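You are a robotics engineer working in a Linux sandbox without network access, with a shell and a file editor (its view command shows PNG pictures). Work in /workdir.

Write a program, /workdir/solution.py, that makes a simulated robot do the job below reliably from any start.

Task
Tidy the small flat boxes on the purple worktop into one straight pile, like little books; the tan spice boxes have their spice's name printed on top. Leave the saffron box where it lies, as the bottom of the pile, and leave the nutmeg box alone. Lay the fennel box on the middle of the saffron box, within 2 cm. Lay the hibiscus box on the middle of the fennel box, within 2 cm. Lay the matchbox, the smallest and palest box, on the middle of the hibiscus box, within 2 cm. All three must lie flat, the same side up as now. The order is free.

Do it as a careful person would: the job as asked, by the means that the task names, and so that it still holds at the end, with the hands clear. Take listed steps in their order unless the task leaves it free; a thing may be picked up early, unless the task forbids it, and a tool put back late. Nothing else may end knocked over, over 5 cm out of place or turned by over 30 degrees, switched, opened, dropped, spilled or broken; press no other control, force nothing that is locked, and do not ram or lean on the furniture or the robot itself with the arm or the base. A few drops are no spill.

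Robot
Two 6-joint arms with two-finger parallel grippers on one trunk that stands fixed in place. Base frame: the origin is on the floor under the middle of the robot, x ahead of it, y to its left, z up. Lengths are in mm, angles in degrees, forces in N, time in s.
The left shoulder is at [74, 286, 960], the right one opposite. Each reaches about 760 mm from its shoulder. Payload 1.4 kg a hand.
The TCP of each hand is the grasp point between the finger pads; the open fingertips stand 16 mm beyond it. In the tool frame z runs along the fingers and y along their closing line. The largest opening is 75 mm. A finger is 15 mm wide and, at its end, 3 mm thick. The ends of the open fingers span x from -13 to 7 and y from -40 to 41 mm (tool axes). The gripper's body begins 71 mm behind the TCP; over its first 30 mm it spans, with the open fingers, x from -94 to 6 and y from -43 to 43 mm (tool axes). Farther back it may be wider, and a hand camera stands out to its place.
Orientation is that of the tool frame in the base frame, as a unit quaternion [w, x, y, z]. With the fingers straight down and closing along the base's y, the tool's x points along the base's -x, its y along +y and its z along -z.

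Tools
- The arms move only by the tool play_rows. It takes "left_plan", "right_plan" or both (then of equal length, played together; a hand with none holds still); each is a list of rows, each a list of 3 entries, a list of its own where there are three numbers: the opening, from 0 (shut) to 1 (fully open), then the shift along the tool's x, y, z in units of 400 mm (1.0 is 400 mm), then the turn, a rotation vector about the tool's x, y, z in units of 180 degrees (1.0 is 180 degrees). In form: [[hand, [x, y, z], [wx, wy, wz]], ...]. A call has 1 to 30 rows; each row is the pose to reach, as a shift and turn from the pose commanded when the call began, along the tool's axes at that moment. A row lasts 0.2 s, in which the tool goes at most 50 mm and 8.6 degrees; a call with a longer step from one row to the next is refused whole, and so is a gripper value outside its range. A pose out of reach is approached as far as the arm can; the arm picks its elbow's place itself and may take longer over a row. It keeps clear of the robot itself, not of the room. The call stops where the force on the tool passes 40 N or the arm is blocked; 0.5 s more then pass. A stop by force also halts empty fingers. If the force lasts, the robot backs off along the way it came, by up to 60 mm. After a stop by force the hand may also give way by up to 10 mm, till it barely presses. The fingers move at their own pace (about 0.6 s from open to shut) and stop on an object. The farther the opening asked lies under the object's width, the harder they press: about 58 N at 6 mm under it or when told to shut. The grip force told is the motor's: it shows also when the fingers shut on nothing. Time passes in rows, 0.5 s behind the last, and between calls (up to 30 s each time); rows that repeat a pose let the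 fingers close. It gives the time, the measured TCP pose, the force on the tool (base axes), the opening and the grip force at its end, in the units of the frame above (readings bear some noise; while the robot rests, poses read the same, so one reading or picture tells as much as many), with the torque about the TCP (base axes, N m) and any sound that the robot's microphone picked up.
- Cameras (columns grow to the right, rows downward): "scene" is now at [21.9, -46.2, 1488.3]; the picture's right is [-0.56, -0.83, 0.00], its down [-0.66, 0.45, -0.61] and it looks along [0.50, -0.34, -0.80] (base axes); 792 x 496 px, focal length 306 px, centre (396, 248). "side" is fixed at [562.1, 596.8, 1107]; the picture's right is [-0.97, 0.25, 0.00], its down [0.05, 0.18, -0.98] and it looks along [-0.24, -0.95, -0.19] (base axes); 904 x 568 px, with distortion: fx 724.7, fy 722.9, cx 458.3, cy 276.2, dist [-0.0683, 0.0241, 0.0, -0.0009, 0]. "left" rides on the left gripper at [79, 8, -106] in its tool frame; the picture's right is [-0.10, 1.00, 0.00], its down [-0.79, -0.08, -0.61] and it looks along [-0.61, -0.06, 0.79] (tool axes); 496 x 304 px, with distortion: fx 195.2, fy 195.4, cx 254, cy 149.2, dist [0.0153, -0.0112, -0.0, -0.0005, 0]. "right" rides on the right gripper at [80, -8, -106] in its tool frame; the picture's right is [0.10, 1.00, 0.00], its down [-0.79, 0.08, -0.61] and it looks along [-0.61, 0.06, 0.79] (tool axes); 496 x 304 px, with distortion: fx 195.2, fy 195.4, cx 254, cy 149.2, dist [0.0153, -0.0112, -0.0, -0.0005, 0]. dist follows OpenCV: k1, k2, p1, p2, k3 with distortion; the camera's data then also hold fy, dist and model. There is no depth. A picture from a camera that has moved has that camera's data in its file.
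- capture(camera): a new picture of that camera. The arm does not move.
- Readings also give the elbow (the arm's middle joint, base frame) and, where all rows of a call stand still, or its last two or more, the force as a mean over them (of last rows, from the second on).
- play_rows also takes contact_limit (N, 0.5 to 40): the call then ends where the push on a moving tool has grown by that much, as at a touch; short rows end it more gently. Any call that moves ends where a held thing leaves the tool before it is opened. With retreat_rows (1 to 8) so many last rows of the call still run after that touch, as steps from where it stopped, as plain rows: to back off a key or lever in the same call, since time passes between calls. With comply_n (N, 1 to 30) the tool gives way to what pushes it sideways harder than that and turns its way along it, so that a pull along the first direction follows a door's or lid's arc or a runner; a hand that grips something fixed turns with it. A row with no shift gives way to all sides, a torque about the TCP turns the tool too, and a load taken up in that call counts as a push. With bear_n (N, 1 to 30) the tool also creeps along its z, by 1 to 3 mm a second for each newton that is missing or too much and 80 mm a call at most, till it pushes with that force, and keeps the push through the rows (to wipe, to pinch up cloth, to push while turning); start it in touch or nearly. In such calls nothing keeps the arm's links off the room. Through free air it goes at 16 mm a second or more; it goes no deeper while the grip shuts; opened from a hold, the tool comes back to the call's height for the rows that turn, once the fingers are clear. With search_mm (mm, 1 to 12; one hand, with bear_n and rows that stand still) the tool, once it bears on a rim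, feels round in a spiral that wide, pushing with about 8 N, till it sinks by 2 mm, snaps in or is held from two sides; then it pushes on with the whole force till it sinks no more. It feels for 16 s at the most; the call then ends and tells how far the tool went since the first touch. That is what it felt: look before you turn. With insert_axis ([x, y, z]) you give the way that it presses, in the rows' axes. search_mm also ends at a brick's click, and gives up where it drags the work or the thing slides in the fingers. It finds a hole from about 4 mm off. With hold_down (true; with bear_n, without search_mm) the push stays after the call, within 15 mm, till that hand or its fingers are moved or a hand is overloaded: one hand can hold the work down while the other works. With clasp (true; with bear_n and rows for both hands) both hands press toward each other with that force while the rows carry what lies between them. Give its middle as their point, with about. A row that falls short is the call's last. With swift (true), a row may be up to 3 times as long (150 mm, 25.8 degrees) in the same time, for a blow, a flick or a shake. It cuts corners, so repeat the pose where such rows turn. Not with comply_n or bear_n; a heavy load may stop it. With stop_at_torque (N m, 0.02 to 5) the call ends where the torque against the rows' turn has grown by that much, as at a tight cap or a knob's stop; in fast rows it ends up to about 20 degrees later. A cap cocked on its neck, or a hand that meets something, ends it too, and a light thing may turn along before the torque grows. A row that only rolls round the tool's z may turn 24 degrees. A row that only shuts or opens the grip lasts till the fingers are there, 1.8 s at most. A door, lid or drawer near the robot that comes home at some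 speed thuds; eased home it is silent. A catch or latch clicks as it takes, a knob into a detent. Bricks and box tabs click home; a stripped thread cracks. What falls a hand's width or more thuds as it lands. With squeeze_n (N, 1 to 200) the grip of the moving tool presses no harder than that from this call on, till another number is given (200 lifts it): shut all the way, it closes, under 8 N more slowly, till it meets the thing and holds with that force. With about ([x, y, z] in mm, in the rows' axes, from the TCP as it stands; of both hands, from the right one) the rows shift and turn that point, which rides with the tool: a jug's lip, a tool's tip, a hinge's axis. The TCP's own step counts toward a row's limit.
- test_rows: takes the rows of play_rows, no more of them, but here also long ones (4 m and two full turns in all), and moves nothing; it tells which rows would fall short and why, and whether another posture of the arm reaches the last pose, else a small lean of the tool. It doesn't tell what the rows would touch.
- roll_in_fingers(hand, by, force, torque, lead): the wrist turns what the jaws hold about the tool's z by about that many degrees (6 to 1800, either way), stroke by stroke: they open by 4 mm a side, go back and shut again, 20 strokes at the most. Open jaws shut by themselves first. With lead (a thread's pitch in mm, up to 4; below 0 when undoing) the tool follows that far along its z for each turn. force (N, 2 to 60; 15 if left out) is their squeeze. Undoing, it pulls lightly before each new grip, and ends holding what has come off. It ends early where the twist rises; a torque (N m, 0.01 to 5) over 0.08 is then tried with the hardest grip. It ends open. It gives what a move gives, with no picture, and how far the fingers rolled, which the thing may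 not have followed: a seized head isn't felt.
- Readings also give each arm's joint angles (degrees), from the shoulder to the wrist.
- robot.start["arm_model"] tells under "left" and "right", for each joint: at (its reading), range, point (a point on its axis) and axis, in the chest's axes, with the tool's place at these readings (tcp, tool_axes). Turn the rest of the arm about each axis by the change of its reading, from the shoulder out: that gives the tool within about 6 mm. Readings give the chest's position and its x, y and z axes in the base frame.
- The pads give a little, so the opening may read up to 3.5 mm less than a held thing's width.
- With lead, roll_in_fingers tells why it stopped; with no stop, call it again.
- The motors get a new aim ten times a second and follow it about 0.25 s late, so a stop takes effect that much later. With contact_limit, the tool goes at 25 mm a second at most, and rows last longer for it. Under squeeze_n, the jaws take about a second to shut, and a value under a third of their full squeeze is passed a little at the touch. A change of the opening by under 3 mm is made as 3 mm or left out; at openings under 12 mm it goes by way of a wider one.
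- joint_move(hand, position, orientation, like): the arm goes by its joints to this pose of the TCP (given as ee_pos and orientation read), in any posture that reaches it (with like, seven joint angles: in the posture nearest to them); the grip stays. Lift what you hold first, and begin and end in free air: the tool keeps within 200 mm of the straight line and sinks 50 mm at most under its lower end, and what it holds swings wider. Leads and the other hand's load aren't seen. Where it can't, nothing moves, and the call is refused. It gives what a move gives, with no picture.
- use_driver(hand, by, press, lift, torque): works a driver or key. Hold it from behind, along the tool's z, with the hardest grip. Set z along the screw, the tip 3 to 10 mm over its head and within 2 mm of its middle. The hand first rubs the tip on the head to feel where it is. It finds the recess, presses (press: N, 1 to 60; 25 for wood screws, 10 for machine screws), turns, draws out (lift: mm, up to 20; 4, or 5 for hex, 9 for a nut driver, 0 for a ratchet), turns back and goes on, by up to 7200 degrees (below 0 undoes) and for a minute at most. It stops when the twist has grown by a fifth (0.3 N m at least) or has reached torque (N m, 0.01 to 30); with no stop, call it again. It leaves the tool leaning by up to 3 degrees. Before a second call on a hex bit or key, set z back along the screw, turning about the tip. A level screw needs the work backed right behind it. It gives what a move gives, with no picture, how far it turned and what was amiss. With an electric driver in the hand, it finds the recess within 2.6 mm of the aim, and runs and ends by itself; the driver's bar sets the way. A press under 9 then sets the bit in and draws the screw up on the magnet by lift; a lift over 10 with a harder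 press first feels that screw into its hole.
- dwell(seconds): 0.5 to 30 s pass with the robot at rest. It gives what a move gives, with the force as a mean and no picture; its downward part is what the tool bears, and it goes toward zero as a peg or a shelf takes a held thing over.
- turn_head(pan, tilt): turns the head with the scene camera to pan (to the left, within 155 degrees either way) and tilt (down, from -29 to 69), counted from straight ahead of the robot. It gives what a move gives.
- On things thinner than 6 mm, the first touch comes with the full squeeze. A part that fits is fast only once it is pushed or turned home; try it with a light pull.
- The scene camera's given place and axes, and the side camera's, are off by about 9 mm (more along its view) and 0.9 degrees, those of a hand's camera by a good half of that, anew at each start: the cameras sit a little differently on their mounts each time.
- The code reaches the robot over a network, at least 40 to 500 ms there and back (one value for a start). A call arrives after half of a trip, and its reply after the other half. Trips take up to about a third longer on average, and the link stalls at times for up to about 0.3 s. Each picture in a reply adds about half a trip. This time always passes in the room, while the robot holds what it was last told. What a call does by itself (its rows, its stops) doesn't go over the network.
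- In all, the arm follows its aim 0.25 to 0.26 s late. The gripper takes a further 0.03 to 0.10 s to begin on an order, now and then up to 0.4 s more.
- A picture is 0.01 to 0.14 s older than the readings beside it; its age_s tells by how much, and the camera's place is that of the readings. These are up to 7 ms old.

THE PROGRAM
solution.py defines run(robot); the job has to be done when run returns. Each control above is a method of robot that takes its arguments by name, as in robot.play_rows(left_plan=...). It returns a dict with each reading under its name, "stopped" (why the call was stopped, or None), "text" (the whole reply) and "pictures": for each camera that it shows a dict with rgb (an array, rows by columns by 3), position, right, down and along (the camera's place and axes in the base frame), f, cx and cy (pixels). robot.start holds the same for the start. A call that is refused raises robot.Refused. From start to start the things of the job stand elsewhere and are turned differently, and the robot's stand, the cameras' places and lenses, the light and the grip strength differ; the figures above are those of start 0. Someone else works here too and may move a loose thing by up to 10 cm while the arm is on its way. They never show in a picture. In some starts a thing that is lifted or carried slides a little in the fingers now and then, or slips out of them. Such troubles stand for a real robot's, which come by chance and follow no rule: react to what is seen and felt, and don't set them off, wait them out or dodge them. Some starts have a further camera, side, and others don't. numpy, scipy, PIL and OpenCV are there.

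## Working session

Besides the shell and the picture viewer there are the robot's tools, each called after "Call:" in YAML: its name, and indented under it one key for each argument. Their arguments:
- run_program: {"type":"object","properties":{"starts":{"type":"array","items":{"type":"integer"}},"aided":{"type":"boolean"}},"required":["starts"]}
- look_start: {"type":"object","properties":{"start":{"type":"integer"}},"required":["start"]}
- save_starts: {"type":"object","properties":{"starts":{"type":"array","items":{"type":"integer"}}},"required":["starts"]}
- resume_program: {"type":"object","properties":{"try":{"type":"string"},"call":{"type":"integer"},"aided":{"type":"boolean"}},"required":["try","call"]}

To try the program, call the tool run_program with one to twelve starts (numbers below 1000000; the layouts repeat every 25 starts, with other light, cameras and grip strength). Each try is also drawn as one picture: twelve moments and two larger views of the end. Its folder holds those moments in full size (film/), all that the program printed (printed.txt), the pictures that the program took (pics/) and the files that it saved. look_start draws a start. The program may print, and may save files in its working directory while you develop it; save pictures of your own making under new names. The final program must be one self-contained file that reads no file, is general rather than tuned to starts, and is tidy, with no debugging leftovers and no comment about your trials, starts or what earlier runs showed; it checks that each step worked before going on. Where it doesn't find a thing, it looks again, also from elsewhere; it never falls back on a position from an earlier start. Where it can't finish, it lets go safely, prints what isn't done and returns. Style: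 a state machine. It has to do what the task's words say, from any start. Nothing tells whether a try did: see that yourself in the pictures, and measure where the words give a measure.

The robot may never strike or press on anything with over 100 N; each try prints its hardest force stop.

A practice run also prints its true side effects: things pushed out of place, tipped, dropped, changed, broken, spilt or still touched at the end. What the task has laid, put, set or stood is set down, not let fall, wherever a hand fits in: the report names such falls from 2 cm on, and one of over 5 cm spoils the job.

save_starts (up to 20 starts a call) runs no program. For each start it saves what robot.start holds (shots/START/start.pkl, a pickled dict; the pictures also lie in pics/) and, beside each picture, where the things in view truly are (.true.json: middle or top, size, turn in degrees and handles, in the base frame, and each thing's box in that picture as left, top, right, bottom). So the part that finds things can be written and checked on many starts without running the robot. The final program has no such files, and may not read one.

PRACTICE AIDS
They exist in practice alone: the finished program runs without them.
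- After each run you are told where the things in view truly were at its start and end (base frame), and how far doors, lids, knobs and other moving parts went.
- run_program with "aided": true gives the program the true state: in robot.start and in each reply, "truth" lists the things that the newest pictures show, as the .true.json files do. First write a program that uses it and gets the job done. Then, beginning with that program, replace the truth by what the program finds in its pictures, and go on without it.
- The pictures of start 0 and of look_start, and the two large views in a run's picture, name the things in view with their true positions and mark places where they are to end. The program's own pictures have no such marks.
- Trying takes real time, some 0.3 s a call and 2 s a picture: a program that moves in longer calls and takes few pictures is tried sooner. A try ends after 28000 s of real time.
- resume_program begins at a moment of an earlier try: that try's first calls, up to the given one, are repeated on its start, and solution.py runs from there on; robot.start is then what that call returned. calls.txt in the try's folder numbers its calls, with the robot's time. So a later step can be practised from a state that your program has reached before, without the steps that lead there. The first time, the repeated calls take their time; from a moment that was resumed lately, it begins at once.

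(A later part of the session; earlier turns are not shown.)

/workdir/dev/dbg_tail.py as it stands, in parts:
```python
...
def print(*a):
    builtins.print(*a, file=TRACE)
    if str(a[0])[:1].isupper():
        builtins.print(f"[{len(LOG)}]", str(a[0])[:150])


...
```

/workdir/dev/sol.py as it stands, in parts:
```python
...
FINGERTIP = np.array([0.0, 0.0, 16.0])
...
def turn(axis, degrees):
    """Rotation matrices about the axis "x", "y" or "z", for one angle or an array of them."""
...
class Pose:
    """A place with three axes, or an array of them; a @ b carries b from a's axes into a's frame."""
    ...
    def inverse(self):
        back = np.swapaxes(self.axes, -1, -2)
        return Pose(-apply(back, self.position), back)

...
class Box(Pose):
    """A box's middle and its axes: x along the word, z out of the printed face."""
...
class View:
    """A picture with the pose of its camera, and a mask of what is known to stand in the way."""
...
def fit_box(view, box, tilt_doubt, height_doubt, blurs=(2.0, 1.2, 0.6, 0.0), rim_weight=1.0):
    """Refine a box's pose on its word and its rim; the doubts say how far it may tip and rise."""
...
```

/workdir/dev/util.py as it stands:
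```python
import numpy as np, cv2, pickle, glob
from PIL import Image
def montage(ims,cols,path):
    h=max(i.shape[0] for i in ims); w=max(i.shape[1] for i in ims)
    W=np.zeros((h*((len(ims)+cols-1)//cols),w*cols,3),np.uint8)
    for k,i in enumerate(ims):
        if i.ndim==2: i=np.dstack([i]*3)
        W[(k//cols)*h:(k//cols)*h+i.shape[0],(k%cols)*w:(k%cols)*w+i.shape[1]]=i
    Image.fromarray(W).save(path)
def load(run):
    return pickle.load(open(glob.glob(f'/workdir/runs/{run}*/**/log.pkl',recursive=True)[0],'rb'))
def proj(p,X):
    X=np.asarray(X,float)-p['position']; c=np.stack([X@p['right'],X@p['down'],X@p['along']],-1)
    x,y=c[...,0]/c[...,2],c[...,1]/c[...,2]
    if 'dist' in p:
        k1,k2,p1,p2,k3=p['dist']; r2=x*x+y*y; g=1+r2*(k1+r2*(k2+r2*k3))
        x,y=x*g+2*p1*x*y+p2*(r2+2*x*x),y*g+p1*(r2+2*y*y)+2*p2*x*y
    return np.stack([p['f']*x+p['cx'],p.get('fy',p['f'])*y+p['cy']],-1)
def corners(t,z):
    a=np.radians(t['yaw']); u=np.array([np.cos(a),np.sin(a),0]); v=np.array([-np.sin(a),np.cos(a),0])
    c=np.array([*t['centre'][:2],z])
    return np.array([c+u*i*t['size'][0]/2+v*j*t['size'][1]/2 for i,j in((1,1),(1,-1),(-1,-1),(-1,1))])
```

```bash
cd /workdir/dev; cat parts/e_job.py
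```

```text
# ----------------------------------------------------------------------------------------- the job

HEAD_POSES = ((0, 52), (0, 62), (20, 50), (-20, 50))         # pan and tilt
SWEEP = [(x, y) for y in (360, 120, -120, -360) for x in (400, 540)]
ANY_TURN = range(0, 180, 5)
SQUEEZE = 30.0                           # N
MOST_APPROACHES, MOST_SETBACKS, MOST_LOOKOUTS, MOST_VAIN_SEARCHES = 40, 12, 3, 2


class State(Enum):
    SURVEY = auto()                      # park the arms and find the boxes with the head camera
    CHOOSE = auto()                      # check how the pile lies and plan the next move
    SEARCH = auto()                      # look for a missing box with the hand cameras
    APPROACH = auto()                    # hover over the box and measure it with the hand camera
    GRIP = auto()
    LIFT = auto()
    CARRY = auto()
    AIM = auto()                         # measure the pile and the load in one picture
    SET_DOWN = auto()
    RELEASE = auto()
    RECOVER = auto()                     # decide how to go on after a setback
    PUT_BACK = auto()                    # set the load down where it came from
    GIVE_UP = auto()
    DONE = auto()


class Job:
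    """The state machine: each state is the method of its name, which gives the next state."""

    def __init__(self, robot):
        self.robot = robot
        self.arms = [Arm(robot, side) for side in SIDES]
        self.overview = self.plan = self.view = self.correction_at_grip = None
        self.boxes = {}                  # the boxes by name, as last seen
        self.lies_on = {}                # the name of each piled box's support
        self.sighted = set()             # the boxes seen since the last move
        self.missing = None              # the name of the box to search for
        self.task = None                 # the names of the box to move and of its support
        self.lookouts = []               # from where the support has been looked for with this load
        self.detours = dict.fromkeys(PILE, 0)
        self.piled = 0                   # how many boxes are known to lie right on the saffron box
        self.approaches = self.setbacks = self.vain_searches = 0

    def run(self):
        state = State.SURVEY
        while state is not State.DONE:
            try:
                state = getattr(self, state.name.lower())()
            except Exception as trouble:             # whatever it is, a load has to be put down safely
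                print(f"{state.name}: {trouble}")
                self.setbacks += 1
                state = State.RECOVER if self.setbacks <= MOST_SETBACKS else State.GIVE_UP

    # What is known of the boxes.

    def under(self, name):
        """The names of the boxes under this one, from the top down."""
        return [self.lies_on[name]] + self.under(self.lies_on[name]) if name in self.lies_on else []

    def uncovered(self, names):
        return [name for name in names if name not in self.lies_on.values()]

    def topmost(self, name):
        return next(top for top in self.uncovered(NAMES) if top == name or name in self.under(top))

    def other_boxes(self):
        return [box for box in self.boxes.values() if box.name != self.plan.box.name]

    def take_in(self, overview):
        """Bring the places of the boxes, and which lies on which, in line with the head's picture."""
        def lies_at(name, place, level):
            return name in overview.boxes and overview.at_level(overview.boxes[name], level).apart(place) < 40

        def stays(name):
            return lies_at(name, self.boxes[name], len(self.under(name)))

        covered = {name for name in self.lies_on.values() if name in overview.boxes and stays(self.topmost(name))
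                   and (stays(name) or overview.boxes[name].score < 0.8)}
        self.sighted = set(overview.boxes) - covered
        self.lies_on = {name: lower for name, lower in self.lies_on.items() if lower not in self.sighted}
        for name in PILE[1:]:            # a box that has slipped may have fallen on another
            for lower in self.uncovered(sorted(set(self.boxes) - self.sighted)):
                if name in self.sighted and lies_at(name, self.boxes[lower], len(self.under(lower)) + 1):
                    self.lies_on.setdefault(name, lower)
        for name in sorted(self.sighted):
            self.boxes[name] = overview.at_level(overview.boxes[name], len(self.under(name)))

    def note_flat(self, seen):
        """Note where a hand camera has found a box, taking it to lie flat at its known level."""
        self.boxes[seen.name] = flat_box(seen.name, seen.position, len(self.under(seen.name)), seen.yaw)
        self.sighted.add(seen.name)
        return self.boxes[seen.name]

    def lies_right(self, name):
        """Measure in the head's picture how the pile's top lies on the rest; a second try may be less neat."""
        top, under = self.boxes[name], self.under(name)
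        others = [box for box in self.boxes.values() if box.name not in [name] + under]
        hidden, misfit = self.overview.fit_under(top, [self.boxes[lower] for lower in under], others)
        self.boxes.update(zip(under, hidden))
        print(f"The {name} lies {top.apart(hidden[0]):.0f} mm from the middle of the {under[0]}.")
        leeway = 1.5 * min(self.detours[name], 2)
        return top.apart(hidden[0]) < 14 + leeway and misfit < 14 + 2 * leeway

    # Steps that several states share.

    def replan(self):
        name, support = self.task
        self.plan = plan_move(self.arms, self.boxes[name], self.boxes.get(support), self.boxes.values(),
                              self.overview.worktop, detour_cost=4 * (1 + self.detours[name]) ** 2)

    def hover(self, arm, pose):
        """Bring one hand there, with the other out of its way, and look."""
        for other in self.arms:
            if other is not arm:
                other.park()
        arm.travel(pose, self.boxes.values())
        return arm.look(calibrate=True)

    def locate(self, view, box, radius):
        """Find the box with the hand camera, and learn from it where the hand truly is."""
        arm = self.plan.arm
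        expected = arm.hand.inverse @ box
        seen = find_box(view, expected, radius)
        if not seen:
            return None
        if seen.axes[:, 0] @ expected.axes[:, 0] < 0:
            seen = seen.reversed
        measured = arm.hand @ seen
        if angle_between(measured.axes, box.axes) > 10 or abs(measured.position[2] - box.position[2]) > 24:
            return measured              # it is the box that lies otherwise than was thought
        arm.correct(box @ seen.inverse)
        return box

    def steer(self, height, sideways, upward):
        """Bring the hand to that height over the planned grip, within the two tolerances."""
        arm, box, goal = self.plan.arm, self.plan.box, self.plan.pick.raised(height)
        for _ in range(8):
            arm.move_to(goal)
            if self.locate(arm.look(), box, 15) is not box:
                raise Setback(f"the {box.name} is no longer where it was")
            miss = arm.hand.points(FINGERTIP[None])[0] - goal.points(FINGERTIP[None])[0]
            if (abs(miss @ goal.axes[:, 1]) < sideways and -upward - 2 < miss[2] < upward
                    and np.linalg.norm(miss[:2]) < 7 and abs(wrap(arm.hand.yaw - goal.yaw)) < 3):
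                return
            if arm.reading.position[2] > arm.aim.position[2] + 15:
                break
        raise Setback(f"the fingers do not get round the {box.name}")

    def gripping(self):
        return self.plan.arm.opening == 0 and abs(self.plan.arm.width - self.plan.width) < 7

    def check_load(self):
        if not self.gripping():
            raise Setback(f"the {self.plan.box.name} is no longer in the grip")
        self.view = self.plan.arm.look()

    def place_pose(self):
        plan = self.plan
        poses, costs = place_poses(plan.arm, plan.goal, plan.arm.held.inverse[None], plan.width, self.other_boxes())
        if costs[0] >= BEYOND:
            raise Setback(f"the place for the {plan.box.name} is out of reach with this grip")
        return poses[0]

    # The states.

    def survey(self):
        self.plan, overviews = None, []
        for arm in self.arms:
            arm.park()
        for pan, tilt in HEAD_POSES:
            self.robot.turn_head(pan=pan, tilt=tilt)
            picture = self.robot.capture(camera="scene")["pictures"]["scene"]
            overviews.append(Overview(picture, "matchbox" in self.lies_on))
            if set(self.uncovered(NAMES)) <= set(overviews[-1].boxes):
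                break
        self.overview = max(overviews, key=lambda overview: len(overview.boxes))
        self.take_in(self.overview)
        return State.CHOOSE

    def choose(self):
        self.piled = max(k for k, name in enumerate(PILE) if self.under(name)[::-1] == list(PILE[:k]))
        needed = PILE[self.piled:self.piled + 2]
        for name in needed:
            self.missing = self.topmost(name)
            if self.missing not in self.sighted:
                return State.SEARCH
        blockers = [self.topmost(name) for name in needed if self.topmost(name) != name]
        if blockers:
            self.task = blockers[0], None
        elif self.piled and not self.lies_right(needed[0]):
            print(f"The {needed[0]} is laid anew.")
            self.piled -= 1
            self.task = needed[0], None
        elif len(needed) == 1:
            print("The pile is done.")
            return State.DONE
        else:
            self.task = needed[1], needed[0]
        self.replan()
        return State.APPROACH

    def search(self):
        name, last = self.missing, self.boxes.get(self.missing)
        spots = [flat_box(name, np.array([x, y, 0.0]), 0, 0) for x, y in SWEEP]
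        for spot in ([last] if last else []) + spots:
            arm = min(self.arms, key=lambda arm: abs(arm.base[1] - spot.position[1]))
            axes = turn("z", bearing(spot.position - arm.base)) @ turn("y", -25) @ FINGERS_DOWN
            view = self.hover(arm, Pose(spot.position - 130 * axes[:, 2], axes))
            seen = find_box(view, arm.hand.inverse @ spot, 170, ANY_TURN)
            if seen and seen.score > 0.85:
                seen = arm.hand @ seen
                if last and seen.apart(last) < 25:           # no more than the hand's own error
                    seen = replace(seen, position=last.position)
                self.note_flat(seen)
                return State.CHOOSE
        print(f"The {name} is not to be seen lying face up.")
        self.vain_searches += 1
        return State.SURVEY if self.vain_searches < MOST_VAIN_SEARCHES else State.GIVE_UP

    def approach(self):
        self.approaches += 1
        if self.approaches > MOST_APPROACHES:
            return State.GIVE_UP
        arm, name, hovered = self.plan.arm, self.plan.box.name, self.plan.pick
        view = self.hover(arm, hovered.raised(55))
        box = self.locate(view, self.boxes[name], 55)
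        if not box or np.linalg.norm(arm.correction.position) > 40:
            raise Setback(f"the {name} is not where it was seen")
        as_expected, self.boxes[name] = box is self.plan.box, box
        self.replan()
        if not as_expected or self.plan.arm is not arm or angle_between(self.plan.pick.axes, hovered.axes) > 20:
            return State.APPROACH
        if self.plan.cost >= BEYOND:
            raise Setback(f"no grip brings the {name} to the pile")
        return State.GRIP

    def grip(self):
        arm, box = self.plan.arm, self.plan.box
        arm.set_opening(self.plan.width + PLAY)
        arm.move_to(self.plan.pick.raised(35), 2 * SLOW)
        self.steer(height=2 * box.half[2] + 4, sideways=2.0, upward=4.0)
        self.steer(height=0.0, sideways=5.0, upward=1.8)
        arm.slacken()                    # or the hand may jump as the fingers shut
        arm.set_opening(0.0, squeeze_n=SQUEEZE)
        if not self.gripping():
            raise Setback(f"the fingers have not closed on the {box.name}")
        arm.held, self.lookouts, self.correction_at_grip = arm.hand.inverse @ box, [], arm.correction
        return State.LIFT

    def lift(self):
        self.plan.arm.rise(30)
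        self.check_load()
        return State.CARRY

    def carry(self):
        arm, support, place = self.plan.arm, self.plan.support, self.place_pose()
        if not support:
            arm.travel(place.raised(25), self.other_boxes())
            return State.SET_DOWN
        if len(self.lookouts) == MOST_LOOKOUTS:
            raise Setback(f"the {support.name} is not where it was seen")
        self.lookouts.append(lookout(arm, self.view, place, support, self.other_boxes(), self.lookouts))
        arm.travel(self.lookouts[-1], self.other_boxes())
        return State.AIM

    def aim(self):
        arm, support = self.plan.arm, self.plan.support
        self.check_load()
        height = arm.hand.position[2]
        if self.locate(self.view, support, 45) is support:
            arm.correct(arm.hand.raised(min(height + 6 - arm.hand.position[2], 0)))      # rather stay too high
            arm.travel(self.place_pose().raised(22), self.other_boxes())
            return State.SET_DOWN
        seen = find_box(self.view, arm.hand.inverse @ support, 130, ANY_TURN)
        if seen:
            support = self.note_flat(arm.hand @ seen)
            self.plan = replace(self.plan, support=support, goal=box_on(arm.held.name, support))
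        return State.CARRY

    def set_down(self):
        arm = self.plan.arm
        self.check_load()
        place = self.place_pose()
        for height in (14, 10, 8):
            arm.move_to(place.raised(height))
            if arm.hand.apart(place) < 1.5 and arm.hand.position[2] < place.position[2] + 14:
                break
        if not arm.touch(place):
            raise Setback(f"the {arm.held.name} does not come to rest where it should")
        return State.RELEASE

    def release(self):
        arm, support, goal = self.plan.arm, self.plan.support, self.plan.goal
        arm.set_opening(self.plan.width + PLAY)
        if arm.width < self.plan.width + PLAY / 2:
            raise Setback("the fingers have not opened")
        arm.held, self.boxes[goal.name] = None, goal
        if support:
            self.lies_on[goal.name] = support.name
        elif goal is not self.plan.box:
            self.lies_on.pop(goal.name, None)
            self.detours[goal.name] += 1
        arm.rise(45)
        arm.set_opening(FULL_OPENING)
        return State.SURVEY

    def recover(self):
        if not self.plan:
            return State.SURVEY
        arm = self.plan.arm
        arm.set_opening(arm.opening)
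        arm.shunned.append(arm.hand)
        if arm.held and self.gripping():
            if self.plan.goal is not self.plan.box:
                return State.PUT_BACK
            arm.lower_load()             # even putting it back has failed
            return State.RELEASE
        arm.withdraw()
        arm.correction = replace(arm.correction, position=np.zeros(3))
        return State.SURVEY

    def put_back(self):
        """The load may hang askew, so it travels higher; it levels itself as it comes down."""
        arm, pick = self.plan.arm, self.plan.pick
        self.plan = replace(self.plan, goal=self.plan.box, support=None)
        arm.rise(20)
        arm.correction = self.correction_at_grip
        arm.travel(pick.raised(40), self.other_boxes(), spare=20.0)
        arm.move_to(pick.raised(14))
        arm.touch(pick)
        return State.RELEASE

    def give_up(self):
        for arm in self.arms:
            for step in (arm.lower_load, arm.withdraw, arm.park):
                try:
                    step()
                except (Setback, self.robot.Refused) as trouble:
                    print(trouble)
        for name, support in list(zip(PILE[1:], PILE))[self.piled:]:
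            print(f"Not done: the {name} is not known to lie on the {support}.")
        return State.DONE


def run(robot):
    Job(robot).run()
```

```bash
cd /workdir/dev; cat parts/c_arm.py parts/d_plan.py
```

```text
# ---------------------------------------------------------------------------------------- the arms

ARM_BASE = np.array([60.0, 300.0, 960.0])            # the left arm's first axis, at shoulder height
SHOULDER, UPPER_ARM, FOREARM, FOREARM_BEND, WRIST_LINK = 20.0, 264.0, 252.2, 13.8, 74.0
WRIST = np.array([-44.0, 0.0, -166.3])               # in tool axes
LEAST_MARGIN = 4.0
FAST, STEADY, SLOW = 40.0, 25.0, 8.0                 # mm per row


def hand_points(opening):
    """The points of the hand that could touch something, in tool axes."""
    finger = np.vstack([FINGER_OUTLINE[:3], FINGER_BACK]) + [0, opening / 2, 0]
    return mirrored(np.vstack([finger, HOUSING]))


class Arm:
    """One arm with its camera.

    aim is the pose commanded, reading the pose that the motors tell, and hand the true pose among
    the boxes: the reading with the correction that the hand camera last measured.
    """

    def __init__(self, robot, side):
        self.robot, self.side = robot, side
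        self.base = ARM_BASE * [1, SIDES[side], 1]
        self.rest = Pose(np.array([250.0, 440.0 * SIDES[side], 1000.0]),
                         turn("z", 30 * SIDES[side]) @ FINGERS_DOWN)
        self.read(robot.start)
        self.aim, self.opening = self.reading, FULL_OPENING
        self.correction = Pose(np.zeros(3), np.eye(3))
        picture = self.capture()
        self.nominal_mount = self.reading.inverse @ camera_pose(picture)
        self.mount, self.mount_fit = calibrate_mount(picture, self.nominal_mount)
        self.held = None                 # the box between the fingers, in tool axes
        self.shunned = []                # the poses of the hand in which a step has failed

    def read(self, reply):
        w, x, y, z = reply[self.side + "_orientation"]
        self.reading = Pose(np.array(reply[self.side + "_ee_pos"], float),
                            Rotation.from_quat([x, y, z, w]).as_matrix())
        self.width = reply[self.side + "_grip_width"]

    @property
    def hand(self):
        return Pose(self.reading.position + self.correction.position, self.correction.axes @ self.reading.axes)

    def correct(self, hand):
        self.correction = Pose(hand.position - self.reading.position, upright(hand.axes @ self.reading.axes.T))

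    def capture(self):
        return self.robot.capture(camera=self.side)["pictures"][self.side]

    def look(self, calibrate=False):
        """A new view in tool axes, with the hand masked; a load is measured anew and masked too."""
        picture = self.capture()
        self.reading = camera_pose(picture) @ self.nominal_mount.inverse
        if calibrate:
            mount, fit = calibrate_mount(picture, self.nominal_mount)
            if fit >= self.mount_fit:
                self.mount, self.mount_fit = mount, fit
        view, spread = View(picture, self.mount), [0, self.width / 2, 0]
        if self.held:
            load = find_load(view, self.held)
            if not load:
                raise Setback(f"the {self.held.name} has turned in the grip")
            self.held = load
            view.hide(load.corners)
        for finger in np.split(mirrored(np.vstack([FINGER_OUTLINE, FINGER_ROOT]) + spread), 2):
            view.hide(finger)
        view.hide(mirrored(FINGER_ROOT + spread))
        return view

    # Reach.

    def command_for(self, poses):
        """What to command for these true poses, if the arm trails its aim as it does now."""
        return Pose(poses.position + self.aim.position - self.hand.position,
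                    self.aim.axes @ self.hand.axes.T @ poses.axes)

    def margins(self, commands):
        """How far inside the arm's reach and the wrist's roll the commands lie; a degree counts 2 mm."""
        wrist = commands.position + commands.axes @ WRIST - self.base
        axes = turn("z", -bearing(wrist)) @ commands.axes
        pitch = np.arctan2(axes[..., 0, 2], -axes[..., 2, 2])
        out = np.hypot(wrist[..., 0], wrist[..., 1]) - SHOULDER - WRIST_LINK * np.sin(pitch)
        up = wrist[..., 2] + WRIST_LINK * np.cos(pitch)
        span = np.hypot(out, up)
        forearm = np.arctan2(up, out) - np.arccos(
            np.clip((FOREARM ** 2 + span ** 2 - UPPER_ARM ** 2) / (2 * FOREARM * span), -1, 1))
        bend = 90 - FOREARM_BEND + np.degrees(forearm - pitch)
        roll = np.arccos(np.clip(-axes[..., 0, 0] * np.cos(pitch) - axes[..., 2, 0] * np.sin(pitch), -1, 1))
        return np.minimum(UPPER_ARM + FOREARM - span, 2 * (89 - np.abs(bend))), 2 * (118 - np.degrees(roll))

    def eased(self, commands):
        """An array of commands, each drawn in and tipped outward as far as the arm's reach needs."""
        ease = np.arange(0, 30, 0.25)[:, None]
        outward = turn("z", bearing(commands.position + commands.axes @ WRIST - self.base))
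        options = Pose(commands.position - 3 * ease[..., None] * outward[..., 0],
                       outward @ turn("y", -ease) @ np.swapaxes(outward, -1, -2) @ commands.axes)
        reach = np.minimum(self.margins(options)[0], LEAST_MARGIN)
        return options[reach.argmax(axis=0), np.arange(reach.shape[1])]

    # Moves.

    def play(self, poses, **options):
        steps = self.aim.inverse @ poses
        rows = [[float(self.opening / FULL_OPENING), (shift / 400).tolist(), (spin / 180).tolist()]
                for shift, spin in zip(steps.position, rotation_vector(steps.axes))]
        reply = self.robot.play_rows(**{self.side + "_plan": rows}, **options)
        self.read(reply)
        self.aim = self.reading if reply["stopped"] else poses[-1]
        if reply["stopped"]:
            raise Setback(f"the {self.side} arm was stopped: {reply['stopped']}")

    def set_opening(self, opening, **options):
        self.opening = min(opening, FULL_OPENING)
        self.play(self.aim[None], **options)

    def follow(self, commands, pace):
        """Go through an array of commands, starting and stopping gently."""
        positions = np.vstack([self.aim.position, commands.position])
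        axes = np.concatenate([self.aim.axes[None], commands.axes])
        way = np.append(0, np.cumsum(1e-3 + np.maximum(np.linalg.norm(np.diff(positions, axis=0), axis=1) / pace,
                                                       angle_between(axes[1:], axes[:-1]) / 8)))
        turns, calls = Slerp(way, Rotation.from_matrix(axes)), int(np.ceil(way[-1] / 19))
        count = int(np.ceil(np.pi / 2 * way[-1] / calls))
        for call in range(calls):
            stops = (call + (1 - np.cos(np.pi * np.arange(1, count + 1) / count)) / 2) / calls * way[-1]
            self.play(Pose(np.column_stack([np.interp(stops, way, p) for p in positions.T]),
                           turns(np.minimum(stops, way[-1])).as_matrix()))

    def move_to(self, pose, pace=SLOW):
        self.follow(self.eased(self.command_for(pose)[None]), pace)
        if np.linalg.norm(self.reading.position - self.aim.position) > 22:
            self.slacken()
            raise Setback(f"the {self.side} hand is held up on its way")

    def slacken(self):
        """Stop pressing: aim at where the hand is."""
        self.follow(self.reading.raised([1.0]), SLOW)

    def rise(self, height):
        """Go straight up; a second move makes up for what the joints' friction has swallowed."""
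        goal = self.hand.raised(height)
        self.follow(self.eased(self.command_for(self.hand.raised(np.linspace(0, height, 8)))), 2 * SLOW)
        if self.hand.position[2] < goal.position[2] - 5:
            self.move_to(goal)

    def touch(self, goal):
        """Sink in short steps till the hand stalls, then stop pressing; tells if that was near the goal.

        The joints' friction alone can hold the hand about a centimetre over its aim.
        """
        while self.hand.position[2] > goal.position[2] - 20:
            before, step = self.reading.position[2], goal.position - self.hand.position
            step = np.clip(step * [0.7, 0.7, 1], [-3, -3, -10], [3, 3, -4])
            self.follow(self.eased(self.aim.shifted(step[None])), SLOW)
            lag = self.reading.position[2] - self.aim.position[2]
            arrived = self.hand.position[2] < goal.position[2] + 8
            if self.reading.position[2] > before - 1.5 and lag > (11 if arrived else 22):
                self.slacken()
                return arrived
        return False

    def lower_load(self):
        """Let the load down right where it is, onto whatever is there."""
        if self.held and self.width > 10:
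            self.touch(self.hand.raised(WORKTOP_Z - (self.hand @ self.held).corners[:, 2].min()))

    def withdraw(self):
        """Let go and lift the hand clear; fingers that are shut on nothing open only up there."""
        self.held = None
        if self.width > 10 and self.opening == 0:
            self.set_opening(self.width + 12)
        self.rise(np.clip(WORKTOP_Z + 110 - self.hand.position[2], 5, 80))
        self.set_opening(FULL_OPENING)

    def polar(self, pose):
        offset = pose.position - self.base
        heading, roll, pitch = Rotation.from_matrix(pose.axes @ FINGERS_DOWN).as_euler("ZXY", degrees=True)
        return np.array([np.hypot(*offset[:2]), bearing(offset), offset[2],
                         wrap(heading - bearing(offset)), roll, pitch])

    def travel(self, goal, boxes, spare=0.0):
        """Swing to the goal round the arm's base, with some height to spare over the boxes; a load is kept low."""
        radius, azimuth, height, heading, roll, pitch = np.linspace(self.polar(self.hand), self.polar(goal), 41).T
        path = Pose(self.base + turn("z", azimuth)[..., 0] * radius[:, None],
                    turn("z", azimuth + heading) @ turn("x", roll) @ turn("y", pitch) @ FINGERS_DOWN)
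        commands = self.command_for(path.raised(height))
        end, own = self.eased(commands[-1:]), hand_points(self.width)
        if self.held:
            own = np.vstack([own, self.held.corners])
        for _ in range(2):
            points = self.eased(commands).points(own) + self.hand.position - self.aim.position
            floor = WORKTOP_Z + (LAYER + 20 if self.held else 4 * LAYER + 20)
            for box in boxes:
                floor = np.maximum(floor, box.top + 22 - 0.25 * np.maximum(box.distance(points) - 60, 0))
            commands = commands.raised(np.maximum(floor + spare - points[..., 2], 0).max(axis=1))
        commands = self.eased(commands)
        self.follow(Pose(np.vstack([commands.position, end.position]), np.concatenate([commands.axes, end.axes])),
                    STEADY if self.held else FAST)

    def park(self):
        if np.linalg.norm(self.reading.position - self.rest.position) > 60:
            self.travel(self.rest, [])


# ---------------------------------------------------------------------------------------- planning

BEYOND = 100.0                           # the cost of a pose that the arm cannot take
MOST_LEAN = 52.0                         # any more, and the hand's camera comes close to the worktop
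PLAY = 15.0                              # how much wider than a box the fingers open


@dataclass(eq=False)
class Plan:
    """One box's move with one grip: onto the support, or without one onto a free spot."""
    arm: Arm
    box: Box
    width: float
    pick: Pose
    goal: Box
    support: Box
    cost: float


def possible_grips(box, quarter):
    """Hand poses in the box's axes that pinch its long sides or, turned by a quarter, its ends.

    On a pile the fingertips stay higher, so as not to catch the box below.
    """
    lean, offset = grid(range(-30, 41, 5), np.linspace(-0.6, 0.6, 9))
    length, width = 2 * (box.half[1::-1] if quarter else box.half[:2])
    over_ground = (5.5 if box.is_raised else 3.5) + 6.3 * np.abs(np.sin(np.radians(lean)))
    tips = np.column_stack([offset * length / 2, np.zeros_like(lean), over_ground - box.half[2]])
    axes = turn("y", -lean) @ FINGERS_DOWN
    grips = Pose(np.zeros(3), turn("z", 90 * quarter)) @ Pose(tips - axes @ FINGERTIP, axes)
    return grips, width, (lean / 22) ** 2 + (lean > 35) + (offset / 0.28) ** 2 + 0.5 * quarter


def beside(box, others):
    """Those of the other boxes that do not lie wholly lower than this one."""
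    return [other for other in others if other.top > box.position[2] - 2]


def pose_costs(arm, poses, width, obstacles):
    """What speaks against hand poses: little reach to spare, little room, a failure in a like pose."""
    commands = arm.command_for(poses)
    margin = np.min([*arm.margins(commands), *arm.margins(commands.raised(18.0))], axis=0)
    costs = (np.clip(30 - margin, 0, 30) / 10) ** 2
    costs += (margin < LEAST_MARGIN) * (BEYOND + 5 * (LEAST_MARGIN - margin))
    costs += BEYOND * (-poses.axes[..., 2, 2] < np.cos(np.radians(MOST_LEAN)))
    for failed in arm.shunned:
        costs += 4 * ((angle_between(poses.axes, failed.axes) < 18) & (poses.apart(failed) < 100))
    near = margin > -20
    points = poses[near].points(hand_points(width + PLAY))
    room = np.full(len(points), 16.0)
    for box in obstacles:
        over = np.maximum(points[..., 2] - box.top, 0)
        room = np.minimum(room, np.hypot(box.distance(points), over).min(axis=-1))
    costs[near] += ((16 - room) / 4) ** 2 + BEYOND * (room < 1)
    return costs


def cheapest(poses, costs):
    """For each grip, the cheapest of its variants."""
    index = costs.argmin(axis=0), np.arange(costs.shape[1])
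    return poses[index], costs[index]


def pick_poses(arm, box, grips, width, obstacles):
    """The hand may come a little askew: the closing fingers set the box straight."""
    flip, twist, roll = (v[:, None] for v in grid((0, 180), range(-15, 16, 3), range(-4, 5, 2)))
    axes = turn("z", twist) @ turn("x", roll) @ grips.axes
    askew = Pose(grips.position + (grips.axes - axes) @ FINGERTIP, axes)
    poses = box @ Pose(np.zeros(3), turn("z", flip)) @ askew.raised(0.6 * np.abs(roll))
    effort = angle_between(poses.axes, arm.hand.axes) / 90 + poses.apart(arm.hand) / 300
    awkward = (twist / 6) ** 2 + (roll / 1.5) ** 2
    return cheapest(poses, pose_costs(arm, poses, width, beside(box, obstacles)) + awkward + effort)


def place_poses(arm, goal, grips, width, obstacles):
    """A box is laid in line with its goal, or as nearly so as the arm's reach allows."""
    skews = [0, 90] + [sign * angle for angle in (2, 4, 6, 9, 12, 16, 24, 40, 60) for sign in (1, -1)]
    flip, skew, roll = (v[:, None] for v in grid((0, 180), skews, range(-6, 7, 2)))
    askew = Pose(np.zeros(3), turn("z", flip + skew) @ turn("x", roll)).raised(0.45 * np.abs(roll))
    poses = goal @ askew @ grips
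    untidy = np.minimum((skew / 2.5) ** 2, 25 + np.abs(skew) / 3) + (roll / 2.5) ** 2
    effort = angle_between(poses.axes, arm.hand.axes) / 180
    return cheapest(poses, pose_costs(arm, poses, width, beside(goal, obstacles)) + untidy + effort)


def free_spots(name, worktop, obstacles):
    """Places for the box, in several turns, well inside the worktop and away from other boxes."""
    x, y, yaw = grid(range(310, 600, 30), range(-420, 421, 60), range(0, 180, 30))
    places = np.column_stack([x, y, np.zeros_like(x)])
    outline = worktop[:, :2].astype(np.float32)
    free = np.array([cv2.pointPolygonTest(outline, place, True) > 70 for place in zip(x, y)])
    for box in obstacles:
        free &= box.distance(places) > 85
    return flat_box(name, places[free], 0, yaw[free])


def box_on(name, support):
    box = replace(support, name=name)
    return box.shifted(support.axes[:, 2] * (support.half[2] + box.half[2]))


def plan_move(arms, box, support, boxes, worktop, detour_cost):
    """The best way to bring the box onto the support; without a support, just out of the way."""
    obstacles = [other for other in boxes if other is not box]
    spots = free_spots(box.name, worktop, obstacles)
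    either_way = spots[:, None] @ Pose(np.zeros((2, 3)), turn("z", (0, 180)))
    direct, detours, onward = [], [], np.full(len(spots.position), np.inf if support else 0.0)
    for arm, quarter in itertools.product(arms, (0, 1) if box.name == "matchbox" else (0,)):
        grips, width, grip_costs = possible_grips(box, quarter)
        picks, pick_costs = pick_poses(arm, box, grips, width, obstacles)
        spot_costs = grip_costs + pose_costs(arm, either_way[:, :, None] @ grips, width, obstacles).min(axis=1)
        detours.append((arm, width, picks, pick_costs + spot_costs))
        if support:
            goal = box_on(box.name, support)
            place_costs = place_poses(arm, goal, grips, width, obstacles)[1]
            onward = np.minimum(onward, (spot_costs + place_costs).min(axis=1))
            costs = pick_costs + grip_costs + place_costs
            direct.append(Plan(arm, box, width, picks[costs.argmin()], goal, support, costs.min()))
    plans = direct
    for arm, width, picks, costs in detours:
        costs = costs + (onward + detour_cost + spots.apart(box) / 200)[:, None]
        if costs.size:
            spot, grip = np.unravel_index(costs.argmin(), costs.shape)
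            plans.append(Plan(arm, box, width, picks[grip], spots[spot], None, costs.min()))
    if not plans:
        raise Setback("the worktop has no free spot")
    return min(plans, key=lambda plan: plan.cost)


def lookout(arm, view, place, support, boxes, tried):
    """A new pose near the place, over bare worktop, from which the camera sees the support past the load.

    The arm should be stretched about as far as at the place, since the readings' error changes with that.
    """
    direction, distance, height = grid(range(0, 360, 20), range(0, 141, 20), (22, 40))
    poses = place.shifted(turn("z", direction)[..., 0] * distance[:, None]).raised(height)
    face = np.column_stack(grid(np.linspace(-50, 50, 11), np.linspace(-40, 40, 9), [support.half[2]]))
    seen = view.sees(view.project(poses.inverse.points(support.points(face)))).mean(axis=1)
    eye = (poses @ view.camera).position - support.position
    size = np.log(np.maximum(eye[:, 2], 1) / np.linalg.norm(eye, axis=1) ** 3)
    room = np.min([box.distance((poses @ arm.held).position) for box in boxes], axis=0)
    margins = arm.margins(arm.command_for(poses))
    bend, bend_at_place = (np.sqrt(np.clip(arm.margins(arm.command_for(p))[0], 0, 50)) for p in (poses, place))
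    merit = (6 * seen + 0.7 * size - distance / 150 - height / 60 + np.minimum(room, 45) / 60
             + np.minimum(np.min(margins, axis=0) - LEAST_MARGIN, 0) / 8 - 0.5 * np.abs(bend - bend_at_place))
    for pose in tried:
        merit -= np.maximum(90 - poses.apart(pose), 0) / 30
    return poses[merit.argmax()]
```

```bash
cd /workdir/dev; cat dbg_tail.py force.py show.py load_make.py load_exp.py brief.sh edit.py; ls ../runs | tail -30
```

```text
# ======================================================================== development logging only
import pickle, time, traceback
np.set_printoptions(precision=1, suppress=True, linewidth=220)
LOG, FINDS, NOW = [], [], {"state": "", "truth": {}, "clock": 0, "pic": -1}
import builtins
TRACE = open("trace.txt", "w")
def print(*a):
    builtins.print(*a, file=TRACE)
    if str(a[0])[:1].isupper():
        builtins.print(f"[{len(LOG)}]", str(a[0])[:150])


class Logged:
    def __init__(self, robot):
        self.robot, self.start, self.Refused = robot, robot.start, robot.Refused

    def __getattr__(self, name):
        def call(**k):
            r = getattr(self.robot, name)(**k)
            LOG.append((name, NOW["state"], dict(r), k))
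            NOW["clock"] = r.get("clock", NOW["clock"])
            if name == "capture":
                NOW["pic"] = len(LOG) - 1
            for t in r.get("truth", []) or []:
                if "size" in t:
                    old = NOW["truth"].get(t["name"])
                    if old and np.linalg.norm(np.subtract(old["centre"], t["centre"])) > 1.5 and (NOW["state"] not in ("lift", "carry", "aim", "set_down") or t["name"] != NOW.get("held")):
                        print("      TRUTH", t["name"], old["centre"], "->", t["centre"], "yaw", t["yaw"], "tilt", t["tilt"])
                    NOW["truth"][t["name"]] = t
            return r
        return call


def euler(R):
    e = Rotation.from_matrix(R @ FINGERS_DOWN).as_euler("ZXY", degrees=True)
    return np.array([e[0], -e[2], e[1]])


_play = Arm.play
def play(self, poses, **o):
    try:
        _play(self, poses, **o)
    finally:
        r = LOG[-1][2]
        print(f"    {len(LOG):3} t{NOW['clock']:.0f} {self.side[0]} n{len(poses.position):2} hand", self.hand.position, euler(self.hand.axes),
              "lag", self.reading.position - self.aim.position, rotation_vector(self.reading.axes @ self.aim.axes.T),
              "m", np.array([m.min() for m in self.margins(poses)]), "w", self.width, "F", r.get(self.side + "_contact_force"), r.get("stopped") or "")
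Arm.play = play

_find = find_box
def find_box(view, near, radius, *a, **k):
    b = _find(view, near, radius, *a, **k)
    FINDS.append((NOW["pic"], NOW["state"], near.name, (near.position, near.axes), radius, b and (b.position, b.axes, b.score),
                  (view.camera.position, view.camera.axes), np.packbits(view.clear > 0)))
    if b:
        d = near.inverse @ b
        print(f"      find {near.name[:4]} pic {NOW['pic']} score {b.score:.2f} rim {b.rim:.2f} in tool", b.position, "vs expected", d.position, f"yaw {wrap(d.yaw,180):.1f} tilt {d.tilt:.1f}")
    else:
        print(f"      find {near.name[:4]} pic {NOW['pic']} NONE r={radius}")
    return b

_correct = Arm.correct
def correct(self, hand):
    _correct(self, hand)
    print("      corr", self.correction.position, rotation_vector(self.correction.axes), "hand", self.hand.position, euler(self.hand.axes),
          "mount", self.mount.position - self.nominal_mount.position)
Arm.correct = correct

_replan = Job.replan
def replan(self):
    _replan(self)
    p = self.plan
    g = p.box.inverse @ p.pick
    NOW["held"] = p.box.name
    print(f"  PLAN {p.box.name} {p.arm.side} cost {p.cost:.1f} w {p.width} pick", p.pick.position, euler(p.pick.axes), "in box", g.position, euler(g.axes),
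          "->", p.support.name if p.support else "SPOT", p.goal.position, round(float(p.goal.yaw)))
Job.replan = replan

_over = Overview.fit_under
def fit_under(self, top, hidden, others):
    h, v = _over(self, top, hidden, others)
    T = NOW["truth"]
    true = np.subtract(T[top.name]["centre"], T[h[0].name]["centre"])[:2] if top.name in T and h[0].name in T else None
    print(f"  overhang {v:.1f} offset", (top.position - h[0].position)[:2], "true", true, "support moved", (h[0].position - hidden[0].position)[:2])
    return h, v
Overview.fit_under = fit_under

def wrap_state(name):
    f = getattr(Job, name)
    def g(self):
        NOW["state"] = name
        print(f"== {name} t={NOW['clock']}")
        try:
            out = f(self)
        except Setback:
            raise
        except Exception:
            builtins.print("BUG", traceback.format_exc()[-500:])
            print(traceback.format_exc())
            raise
        if name == "survey":
            for b in self.boxes.values():
                print("  ", b.name, b.position, round(float(b.yaw), 1), b.name in self.overview.boxes and round(self.overview.boxes[b.name].score, 2))
        return out
    setattr(Job, name, g)
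for s in State:
    if s is not State.DONE:
        wrap_state(s.name.lower())


def run(robot):
    job = None
    try:
        job = Job(Logged(robot))
        job.run()
    except Exception:
        builtins.print(traceback.format_exc()[-600:])
        print(traceback.format_exc())
    finally:
        pickle.dump((robot.start, LOG, FINDS), open("log.pkl", "wb"))
        builtins.print("calls", len(LOG), "clock", NOW["clock"], "setbacks", job and job.setbacks, "detours", job and sum(job.detours.values()))
        TRACE.close()

# ---- forced paths
FORCED = set()
_lr = Job.lies_right
def lies_right(self, name):
    ok = _lr(self, name)
    if ("lay", name) not in FORCED and name in RELAY:
        FORCED.add(("lay", name)); return False
    return ok
Job.lies_right = lies_right
_oi = Overview.__init__
def oinit(self, picture, piled):
    _oi(self, picture, piled)
    for n in list(HIDE):
        if ("found", n) not in FORCED: self.boxes.pop(n, None)
Overview.__init__ = oinit
_rel = Job.release
def release(self):
    FORCED.add(("found", self.plan.box.name))
    if self.plan.support: FORCED.add(("found", self.plan.support.name))
    return _rel(self)
Job.release = release
_sd = Job.set_down
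def set_down(self):
    n = self.plan.box.name
    if (n in BACK or self.plan.box.is_raised and BACK) and ("back", n) not in FORCED:
        FORCED.add(("back", n)); raise Setback("forced")
    return _sd(self)
Job.set_down = set_down
import os
RNG = np.random.default_rng(int.from_bytes(os.urandom(4), "little"))
WHEN = {}
_p2 = Arm.play
def play2(self, poses, **o):
    if self.held and self.opening == 0 and self.held.name in DROP and ("drop", self.held.name) not in FORCED:
        when = WHEN.setdefault(self.held.name, RNG.choice(["carry", "aim", "aim"]))
        n = len(poses.position)
        if NOW["state"] == when and n >= 3:
            FORCED.add(("drop", self.held.name))
            k = int(RNG.integers(max(3, n // 3), n + 1))
            steps = self.aim.inverse @ poses[:k]
            rows = [[float(i >= k - 3), (s / 400).tolist(), (w / 180).tolist()] for i, (s, w) in enumerate(zip(steps.position, rotation_vector(steps.axes)))]
            self.read(self.robot.play_rows(**{self.side + "_plan": rows})); self.aim = self.reading
            raise Setback(f"forced drop in row {k} of {n}")
    return _p2(self, poses, **o)
Arm.play = play2
import sys
from util import *
from sol import *
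def overlay(L,F,k,z=1.5):
    p=list(L[k][2]['pictures'].values())[0]
    im=cv2.resize(p['rgb'],None,fx=z,fy=z,interpolation=cv2.INTER_CUBIC)
    for pic,state,name,near,rad,res,cam,clear in F:
        if pic!=k: continue
        v=View(p,Pose(*cam))
        for b,col in ((near,(0,120,255)),(res,(0,255,0))):
            if b is None or (col[1]==120 and res): continue
            B=Box(b[0],b[1],name); u=v.project(B.points(rim_points(v,B)))
            cv2.polylines(im,[np.round(((u+.5)*z-.5)*8).astype(np.int32)],True,col,1,cv2.LINE_AA,3)
    cv2.putText(im,f'{k} {L[k][1]}',(4,im.shape[0]-8),0,.6,(255,255,0),2)
    return im
if __name__=='__main__':
    st,L,F=load(sys.argv[1])
    ks=[int(a) for a in sys.argv[2:]] or [k for k,l in enumerate(L) if l[0]=='capture' and l[1] not in('','survey')]
    z=1.5 if len(ks)<=4 else 1 if len(ks)<=12 else .75
    montage([overlay(L,F,k,z) for k in ks],2 if len(ks)<=4 else 3 if len(ks)<=12 else 4,'/tmp/a.png')
import sys,glob,os,pickle
from util import *
from sol import *
C=[]
for d in sorted(glob.glob('../runs/01[0-9]*'))+sorted(glob.glob('../runs/0[2-9]*')):
    run=os.path.basename(d)
    try: st,L,F=load(run)
    except Exception: continue
    for pic,state,name,near,rad,res,cam,clear in F:
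        if rad!=25: continue
        t=[t for t in L[pic][2].get('truth',[]) if t['name']==name]
        C.append((run,pic,state,name,near,res,cam,list(L[pic][2]['pictures'].values())[0],t and t[0]['tilt']))
pickle.dump(C,open('loads.pkl','wb')); print(len(C))
import pickle,time
from util import *
from sol import *
cv2.setNumThreads(1)
np.set_printoptions(precision=1,suppress=True,linewidth=200)
C=pickle.load(open('loads.pkl','rb'))
import sys
for run,pic,state,name,near,res,cam,p,tilt in C[int(sys.argv[1])::2]:
    v=View(p,Pose(*cam)); b=find_load(v,Box(*near,name))
    if not b or not res: print(run,pic,name,tilt,b and (b.position,round(b.score,2),round(b.rim,2))); continue
    d=np.linalg.norm(b.position-res[0]); a=np.degrees(np.arccos(min(1,b.axes[:,2]@res[1][:,2])))
    if d>1.5 or a>2: print('diff',run,pic,name,b.position-res[0],round(a,1),round(b.score,2),round(res[2],2))
#!/bin/bash
# brief.sh RUN [max lines]
grep -E "^[A-Z]|PLAN|overhang|TRUTH|NONE|Error|File" $(find /workdir/runs/$1 -name trace.txt) | cut -c1-210 | head -${2:-60}
def sub(path, old, new):
    path='/workdir/dev/'+(path if '.' in path else {'a':'parts/a_head.py','b':'parts/b_vision.py','c':'parts/c_arm.py','d':'parts/d_plan.py','e':'parts/e_job.py'}[path])
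    s=open(path).read()
    assert s.count(old)==1,(path,old,s.count(old))
    open(path,'w').write(s.replace(old,new))
015_start54
015_start56
015_start58
015_start60
015_start61
015_start62
015_start63
015_start64
016_start100
016_start104
016_start106
016_start112
016_start125
016_start129
016_start131
016_start137
016_start75
016_start79
016_start81
016_start87
017_start76
017_start85
018_start77
018_start78
018_start80
018_start82
018_start84
018_start86
018_start88
018_start89
```

```bash
cd /workdir/dev; grep -n -B12 -A16 "pic 197" ../runs/017_start76/trace.txt | cut -c1-230; python3 show.py 017_start76 191 193 195 197
```

```text
345-    192 t324 l n 3 hand [467.3 169.1 865.4] [16.3 39.2  1.1] lag [-3.9  1.3 -8.8] [ 0.2  0.7 -0.1] m [138.3 164.9] w 35.3 F [-1.0, 2.0, -4.4] 
346-    193 t325 l n 2 hand [471.7 167.4 873.6] [16.3 39.5  0.8] lag [-3.8  2.  -9.3] [ 0.4  1.1 -0. ] m [136.7 164.9] w 35.3 F [-2.6, 2.0, -2.6] 
347-      find matc pic 193 score 0.71 rim 0.97 in tool [-1.7 -0.2 16.3] vs expected [-0.3  0.2  0.7] yaw -0.7 tilt 0.7
348-== carry t=324.9
349-    195 t329 l n13 hand [602.8 247.7 925.2] [-17.   40.9   0.5] lag [-1.6 -2.1  2.2] [-0.  -0.2  0.2] m [ 69.9 165. ] w 35.3 F [2.8, 0.0, 1.1] 
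350-== aim t=329.3
351-      find matc pic 195 score 0.85 rim 0.66 in tool [-1.3 -0.  16.1] vs expected [ 0.5  0.  -0.1] yaw 0.3 tilt 0.1
352-      find hibi pic 195 score 0.96 rim 0.86 in tool [56.9 24.4 27.8] vs expected [-4.5 -5.1  1.2] yaw 0.7 tilt 2.2
353-      corr [ 2.  16.7  6.8] [ 0.3 -3.5 -1.3] hand [605.3 250.5 923.3] [-17.5  42.7   1.8] mount [6.9 0.5 2.2]
354-      corr [ 2.  16.7  6.8] [ 0.3 -3.5 -1.3] hand [605.3 250.5 923.3] [-17.5  42.7   1.8] mount [6.9 0.5 2.2]
355-    197 t332 l n 4 hand [582.  285.8 906.6] [-18.4  38.9  -0.1] lag [-1.  -2.1 -5.7] [0.  0.5 0.1] m [ 71.9 210.8] w 35.3 F [-1.1, 0.9, -1.3] 
356-== set_down t=332.3
357:      find matc pic 197 NONE r=25
358-    199 t336 l n10 hand [536.  300.2 903.5] [-16.6  50.6   4.5] lag [-1.4 -2.3 -7.4] [-0.2  1.  -0.3] m [ 85.2 209.8] w 35.3 F [5.3, -1.1, 0.0] 
359-    200 t337 l n 1 hand [535.4 301.7 901.9] [-16.2  50.9   4.8] lag [-1.9 -2.3 -6.2] [-0.3  1.1 -0.5] m [177.8 210.2] w 35.3 F [3.5, -0.5, -0.4] 
360-    201 t338 l n 2 hand [538.3 302.1 902.2] [-15.9  52.2   5.1] lag [ 0.7 -1.9  4.1] [-0.3 -0.2 -0.4] m [173.9 210.2] w 35.3 F [-0.4, -0.6, 1.6] 
361-    202 t340 l n 2 hand [536.2 302.  892.2] [-15.9  52.    5.1] lag [ 0.3 -1.7  4.1] [-0.3 -0.  -0.3] m [169.2 210.2] w 35.3 F [-0.8, 0.3, 3.2] 
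362-    203 t340 l n 1 hand [535.9 302.2 889. ] [-15.9  52.2   5.1] lag [ 0.2 -1.3  4.9] [-0.3 -0.2 -0.4] m [167.4 210.3] w 35.3 F [-0.3, 0.0, 2.0] 
363-    204 t342 l n 1 hand [536.3 301.7 885.7] [-16.   52.3   5.1] lag [ 0.6 -1.5  5.6] [-0.3 -0.3 -0.5] m [165.7 210.3] w 35.3 F [-0.3, -0.2, 2.5] 
364-      TRUTH hibiscus box [588.0, 264.0, 865.0] -> [591.0, 264.0, 865.0] yaw -18.0 tilt 0
365-    205 t343 l n 1 hand [539.2 301.8 885.2] [-16.   53.    5.3] lag [ 3.8 -1.4  9.1] [-0.3 -1.1 -0.4] m [163.9 210.3] w 35.3 F [-0.8, 0.7, 3.3] 
366-    206 t344 l n 1 hand [539.8 301.7 884.4] [-15.9  53.9   5.5] lag [ 6.8 -1.4 12.3] [-0.3 -1.9 -0.4] m [161.7 210.3] w 35.3 F [0.1, -0.2, 2.5] 
367-    207 t345 l n 3 hand [540.3 301.8 884.9] [-15.9  54.2   5.5] lag [ 0.5  0.1 -0.5] [-0.1 -0.2 -0.1] m [161.5 210.2] w 35.3 F [-0.7, -1.1, 0.3] 
368-== release t=345.2
369-      TRUTH matchbox [546.0, 282.0, 880.0] -> [499.0, 296.0, 832.0] yaw -19.0 tilt 180
370-    208 t346 l n 1 hand [540.3 301.3 885. ] [-15.8  54.2   5.4] lag [ 0.5 -0.4 -0.4] [-0.2 -0.2  0. ] m [161.5 210.2] w 51.3 F [2.2, 0.8, 0.6] 
371-    209 t348 l n 5 hand [538.  300.7 921.1] [-16.   53.4   5.3] lag [-1.8 -1.  -9.3] [-0.1  0.5 -0.1] m [163.4 210.2] w 51.3 F [-0.4, 0.2, -2.8] 
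372-    210 t350 l n 2 hand [541.3 301.5 932. ] [-16.   53.9   5.3] lag [-0.8 -0.8 -7.3] [-0.2  0.8 -0.2] m [173.3 210.3] w 51.3 F [2.0, 0.1, -1.1] 
373-    211 t351 l n 1 hand [540.8 302.  932. ] [-15.9  53.8   5.3] lag [-1.3 -0.3 -7.3] [-0.2  0.9 -0.1] m [173.3 210.3] w 74.9 F [4.8, 0.1, -0.5] Traceback (most recent call last):
  File "/workdir/dev/show.py", line 20, in <module>
    montage([overlay(L,F,k,z) for k in ks],2 if len(ks)<=4 else 3 if len(ks)<=12 else 4,'/tmp/a.png')
             ~~~~~~~^^^^^^^^^
  File "/workdir/dev/show.py", line 5, in overlay
    p=list(L[k][2]['pictures'].values())[0]
      ~~~~~~~~~~~~~~~~~~~~~~~~~~~~~~~~~~^^^
IndexError: list index out of range
```

View /tmp/a.png

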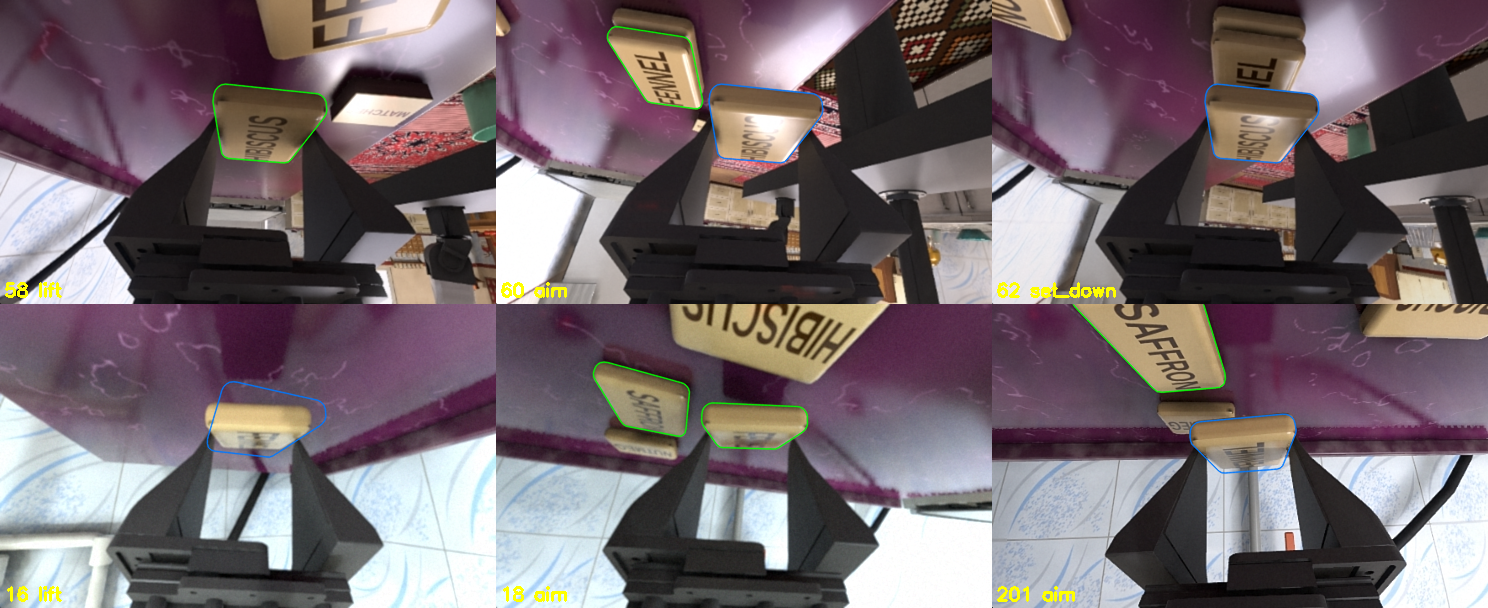

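```bash
cd /workdir/dev; python3 show.py 017_start76 193 195 197; cat > /tmp/t1.py <<'E'
import sys; sys.path.insert(0,'/workdir/dev')
from util import *
from sol import *
np.set_printoptions(precision=1,suppress=True,linewidth=200)
st,L,F=load('017_start76')
for pic,state,name,near,rad,res,cam,clear in F:
    if pic==197:
        p=list(L[pic][2]['pictures'].values())[0]
        v=View(p,Pose(*cam)); held=Box(*near,name)
        for a,pivot in zip((-12,0,12),turn("y",(-12,0,12))):
            b=fit_box(v, Pose(FINGERTIP - pivot @ FINGERTIP, pivot) @ held, tilt_doubt=6, height_doubt=15)
            print(a,b.position,held.position,(held.inverse@b).tilt,b.score,b.rim)
E
python3 /tmp/t1.py
```

```text
-12 [ 4.1  0.1 11.2] [-1.3 -0.  16.1] 3.4195002231300093 0.2004774956003843 0.2875
0 [-2.3  0.3 16.3] [-1.3 -0.  16.1] 1.6278649248321553 0.3357555969163918 0.675
12 [-28.8  -4.1  52.1] [-1.3 -0.  16.1] 12.447208787600339 0.7237269265652885 0.3
```

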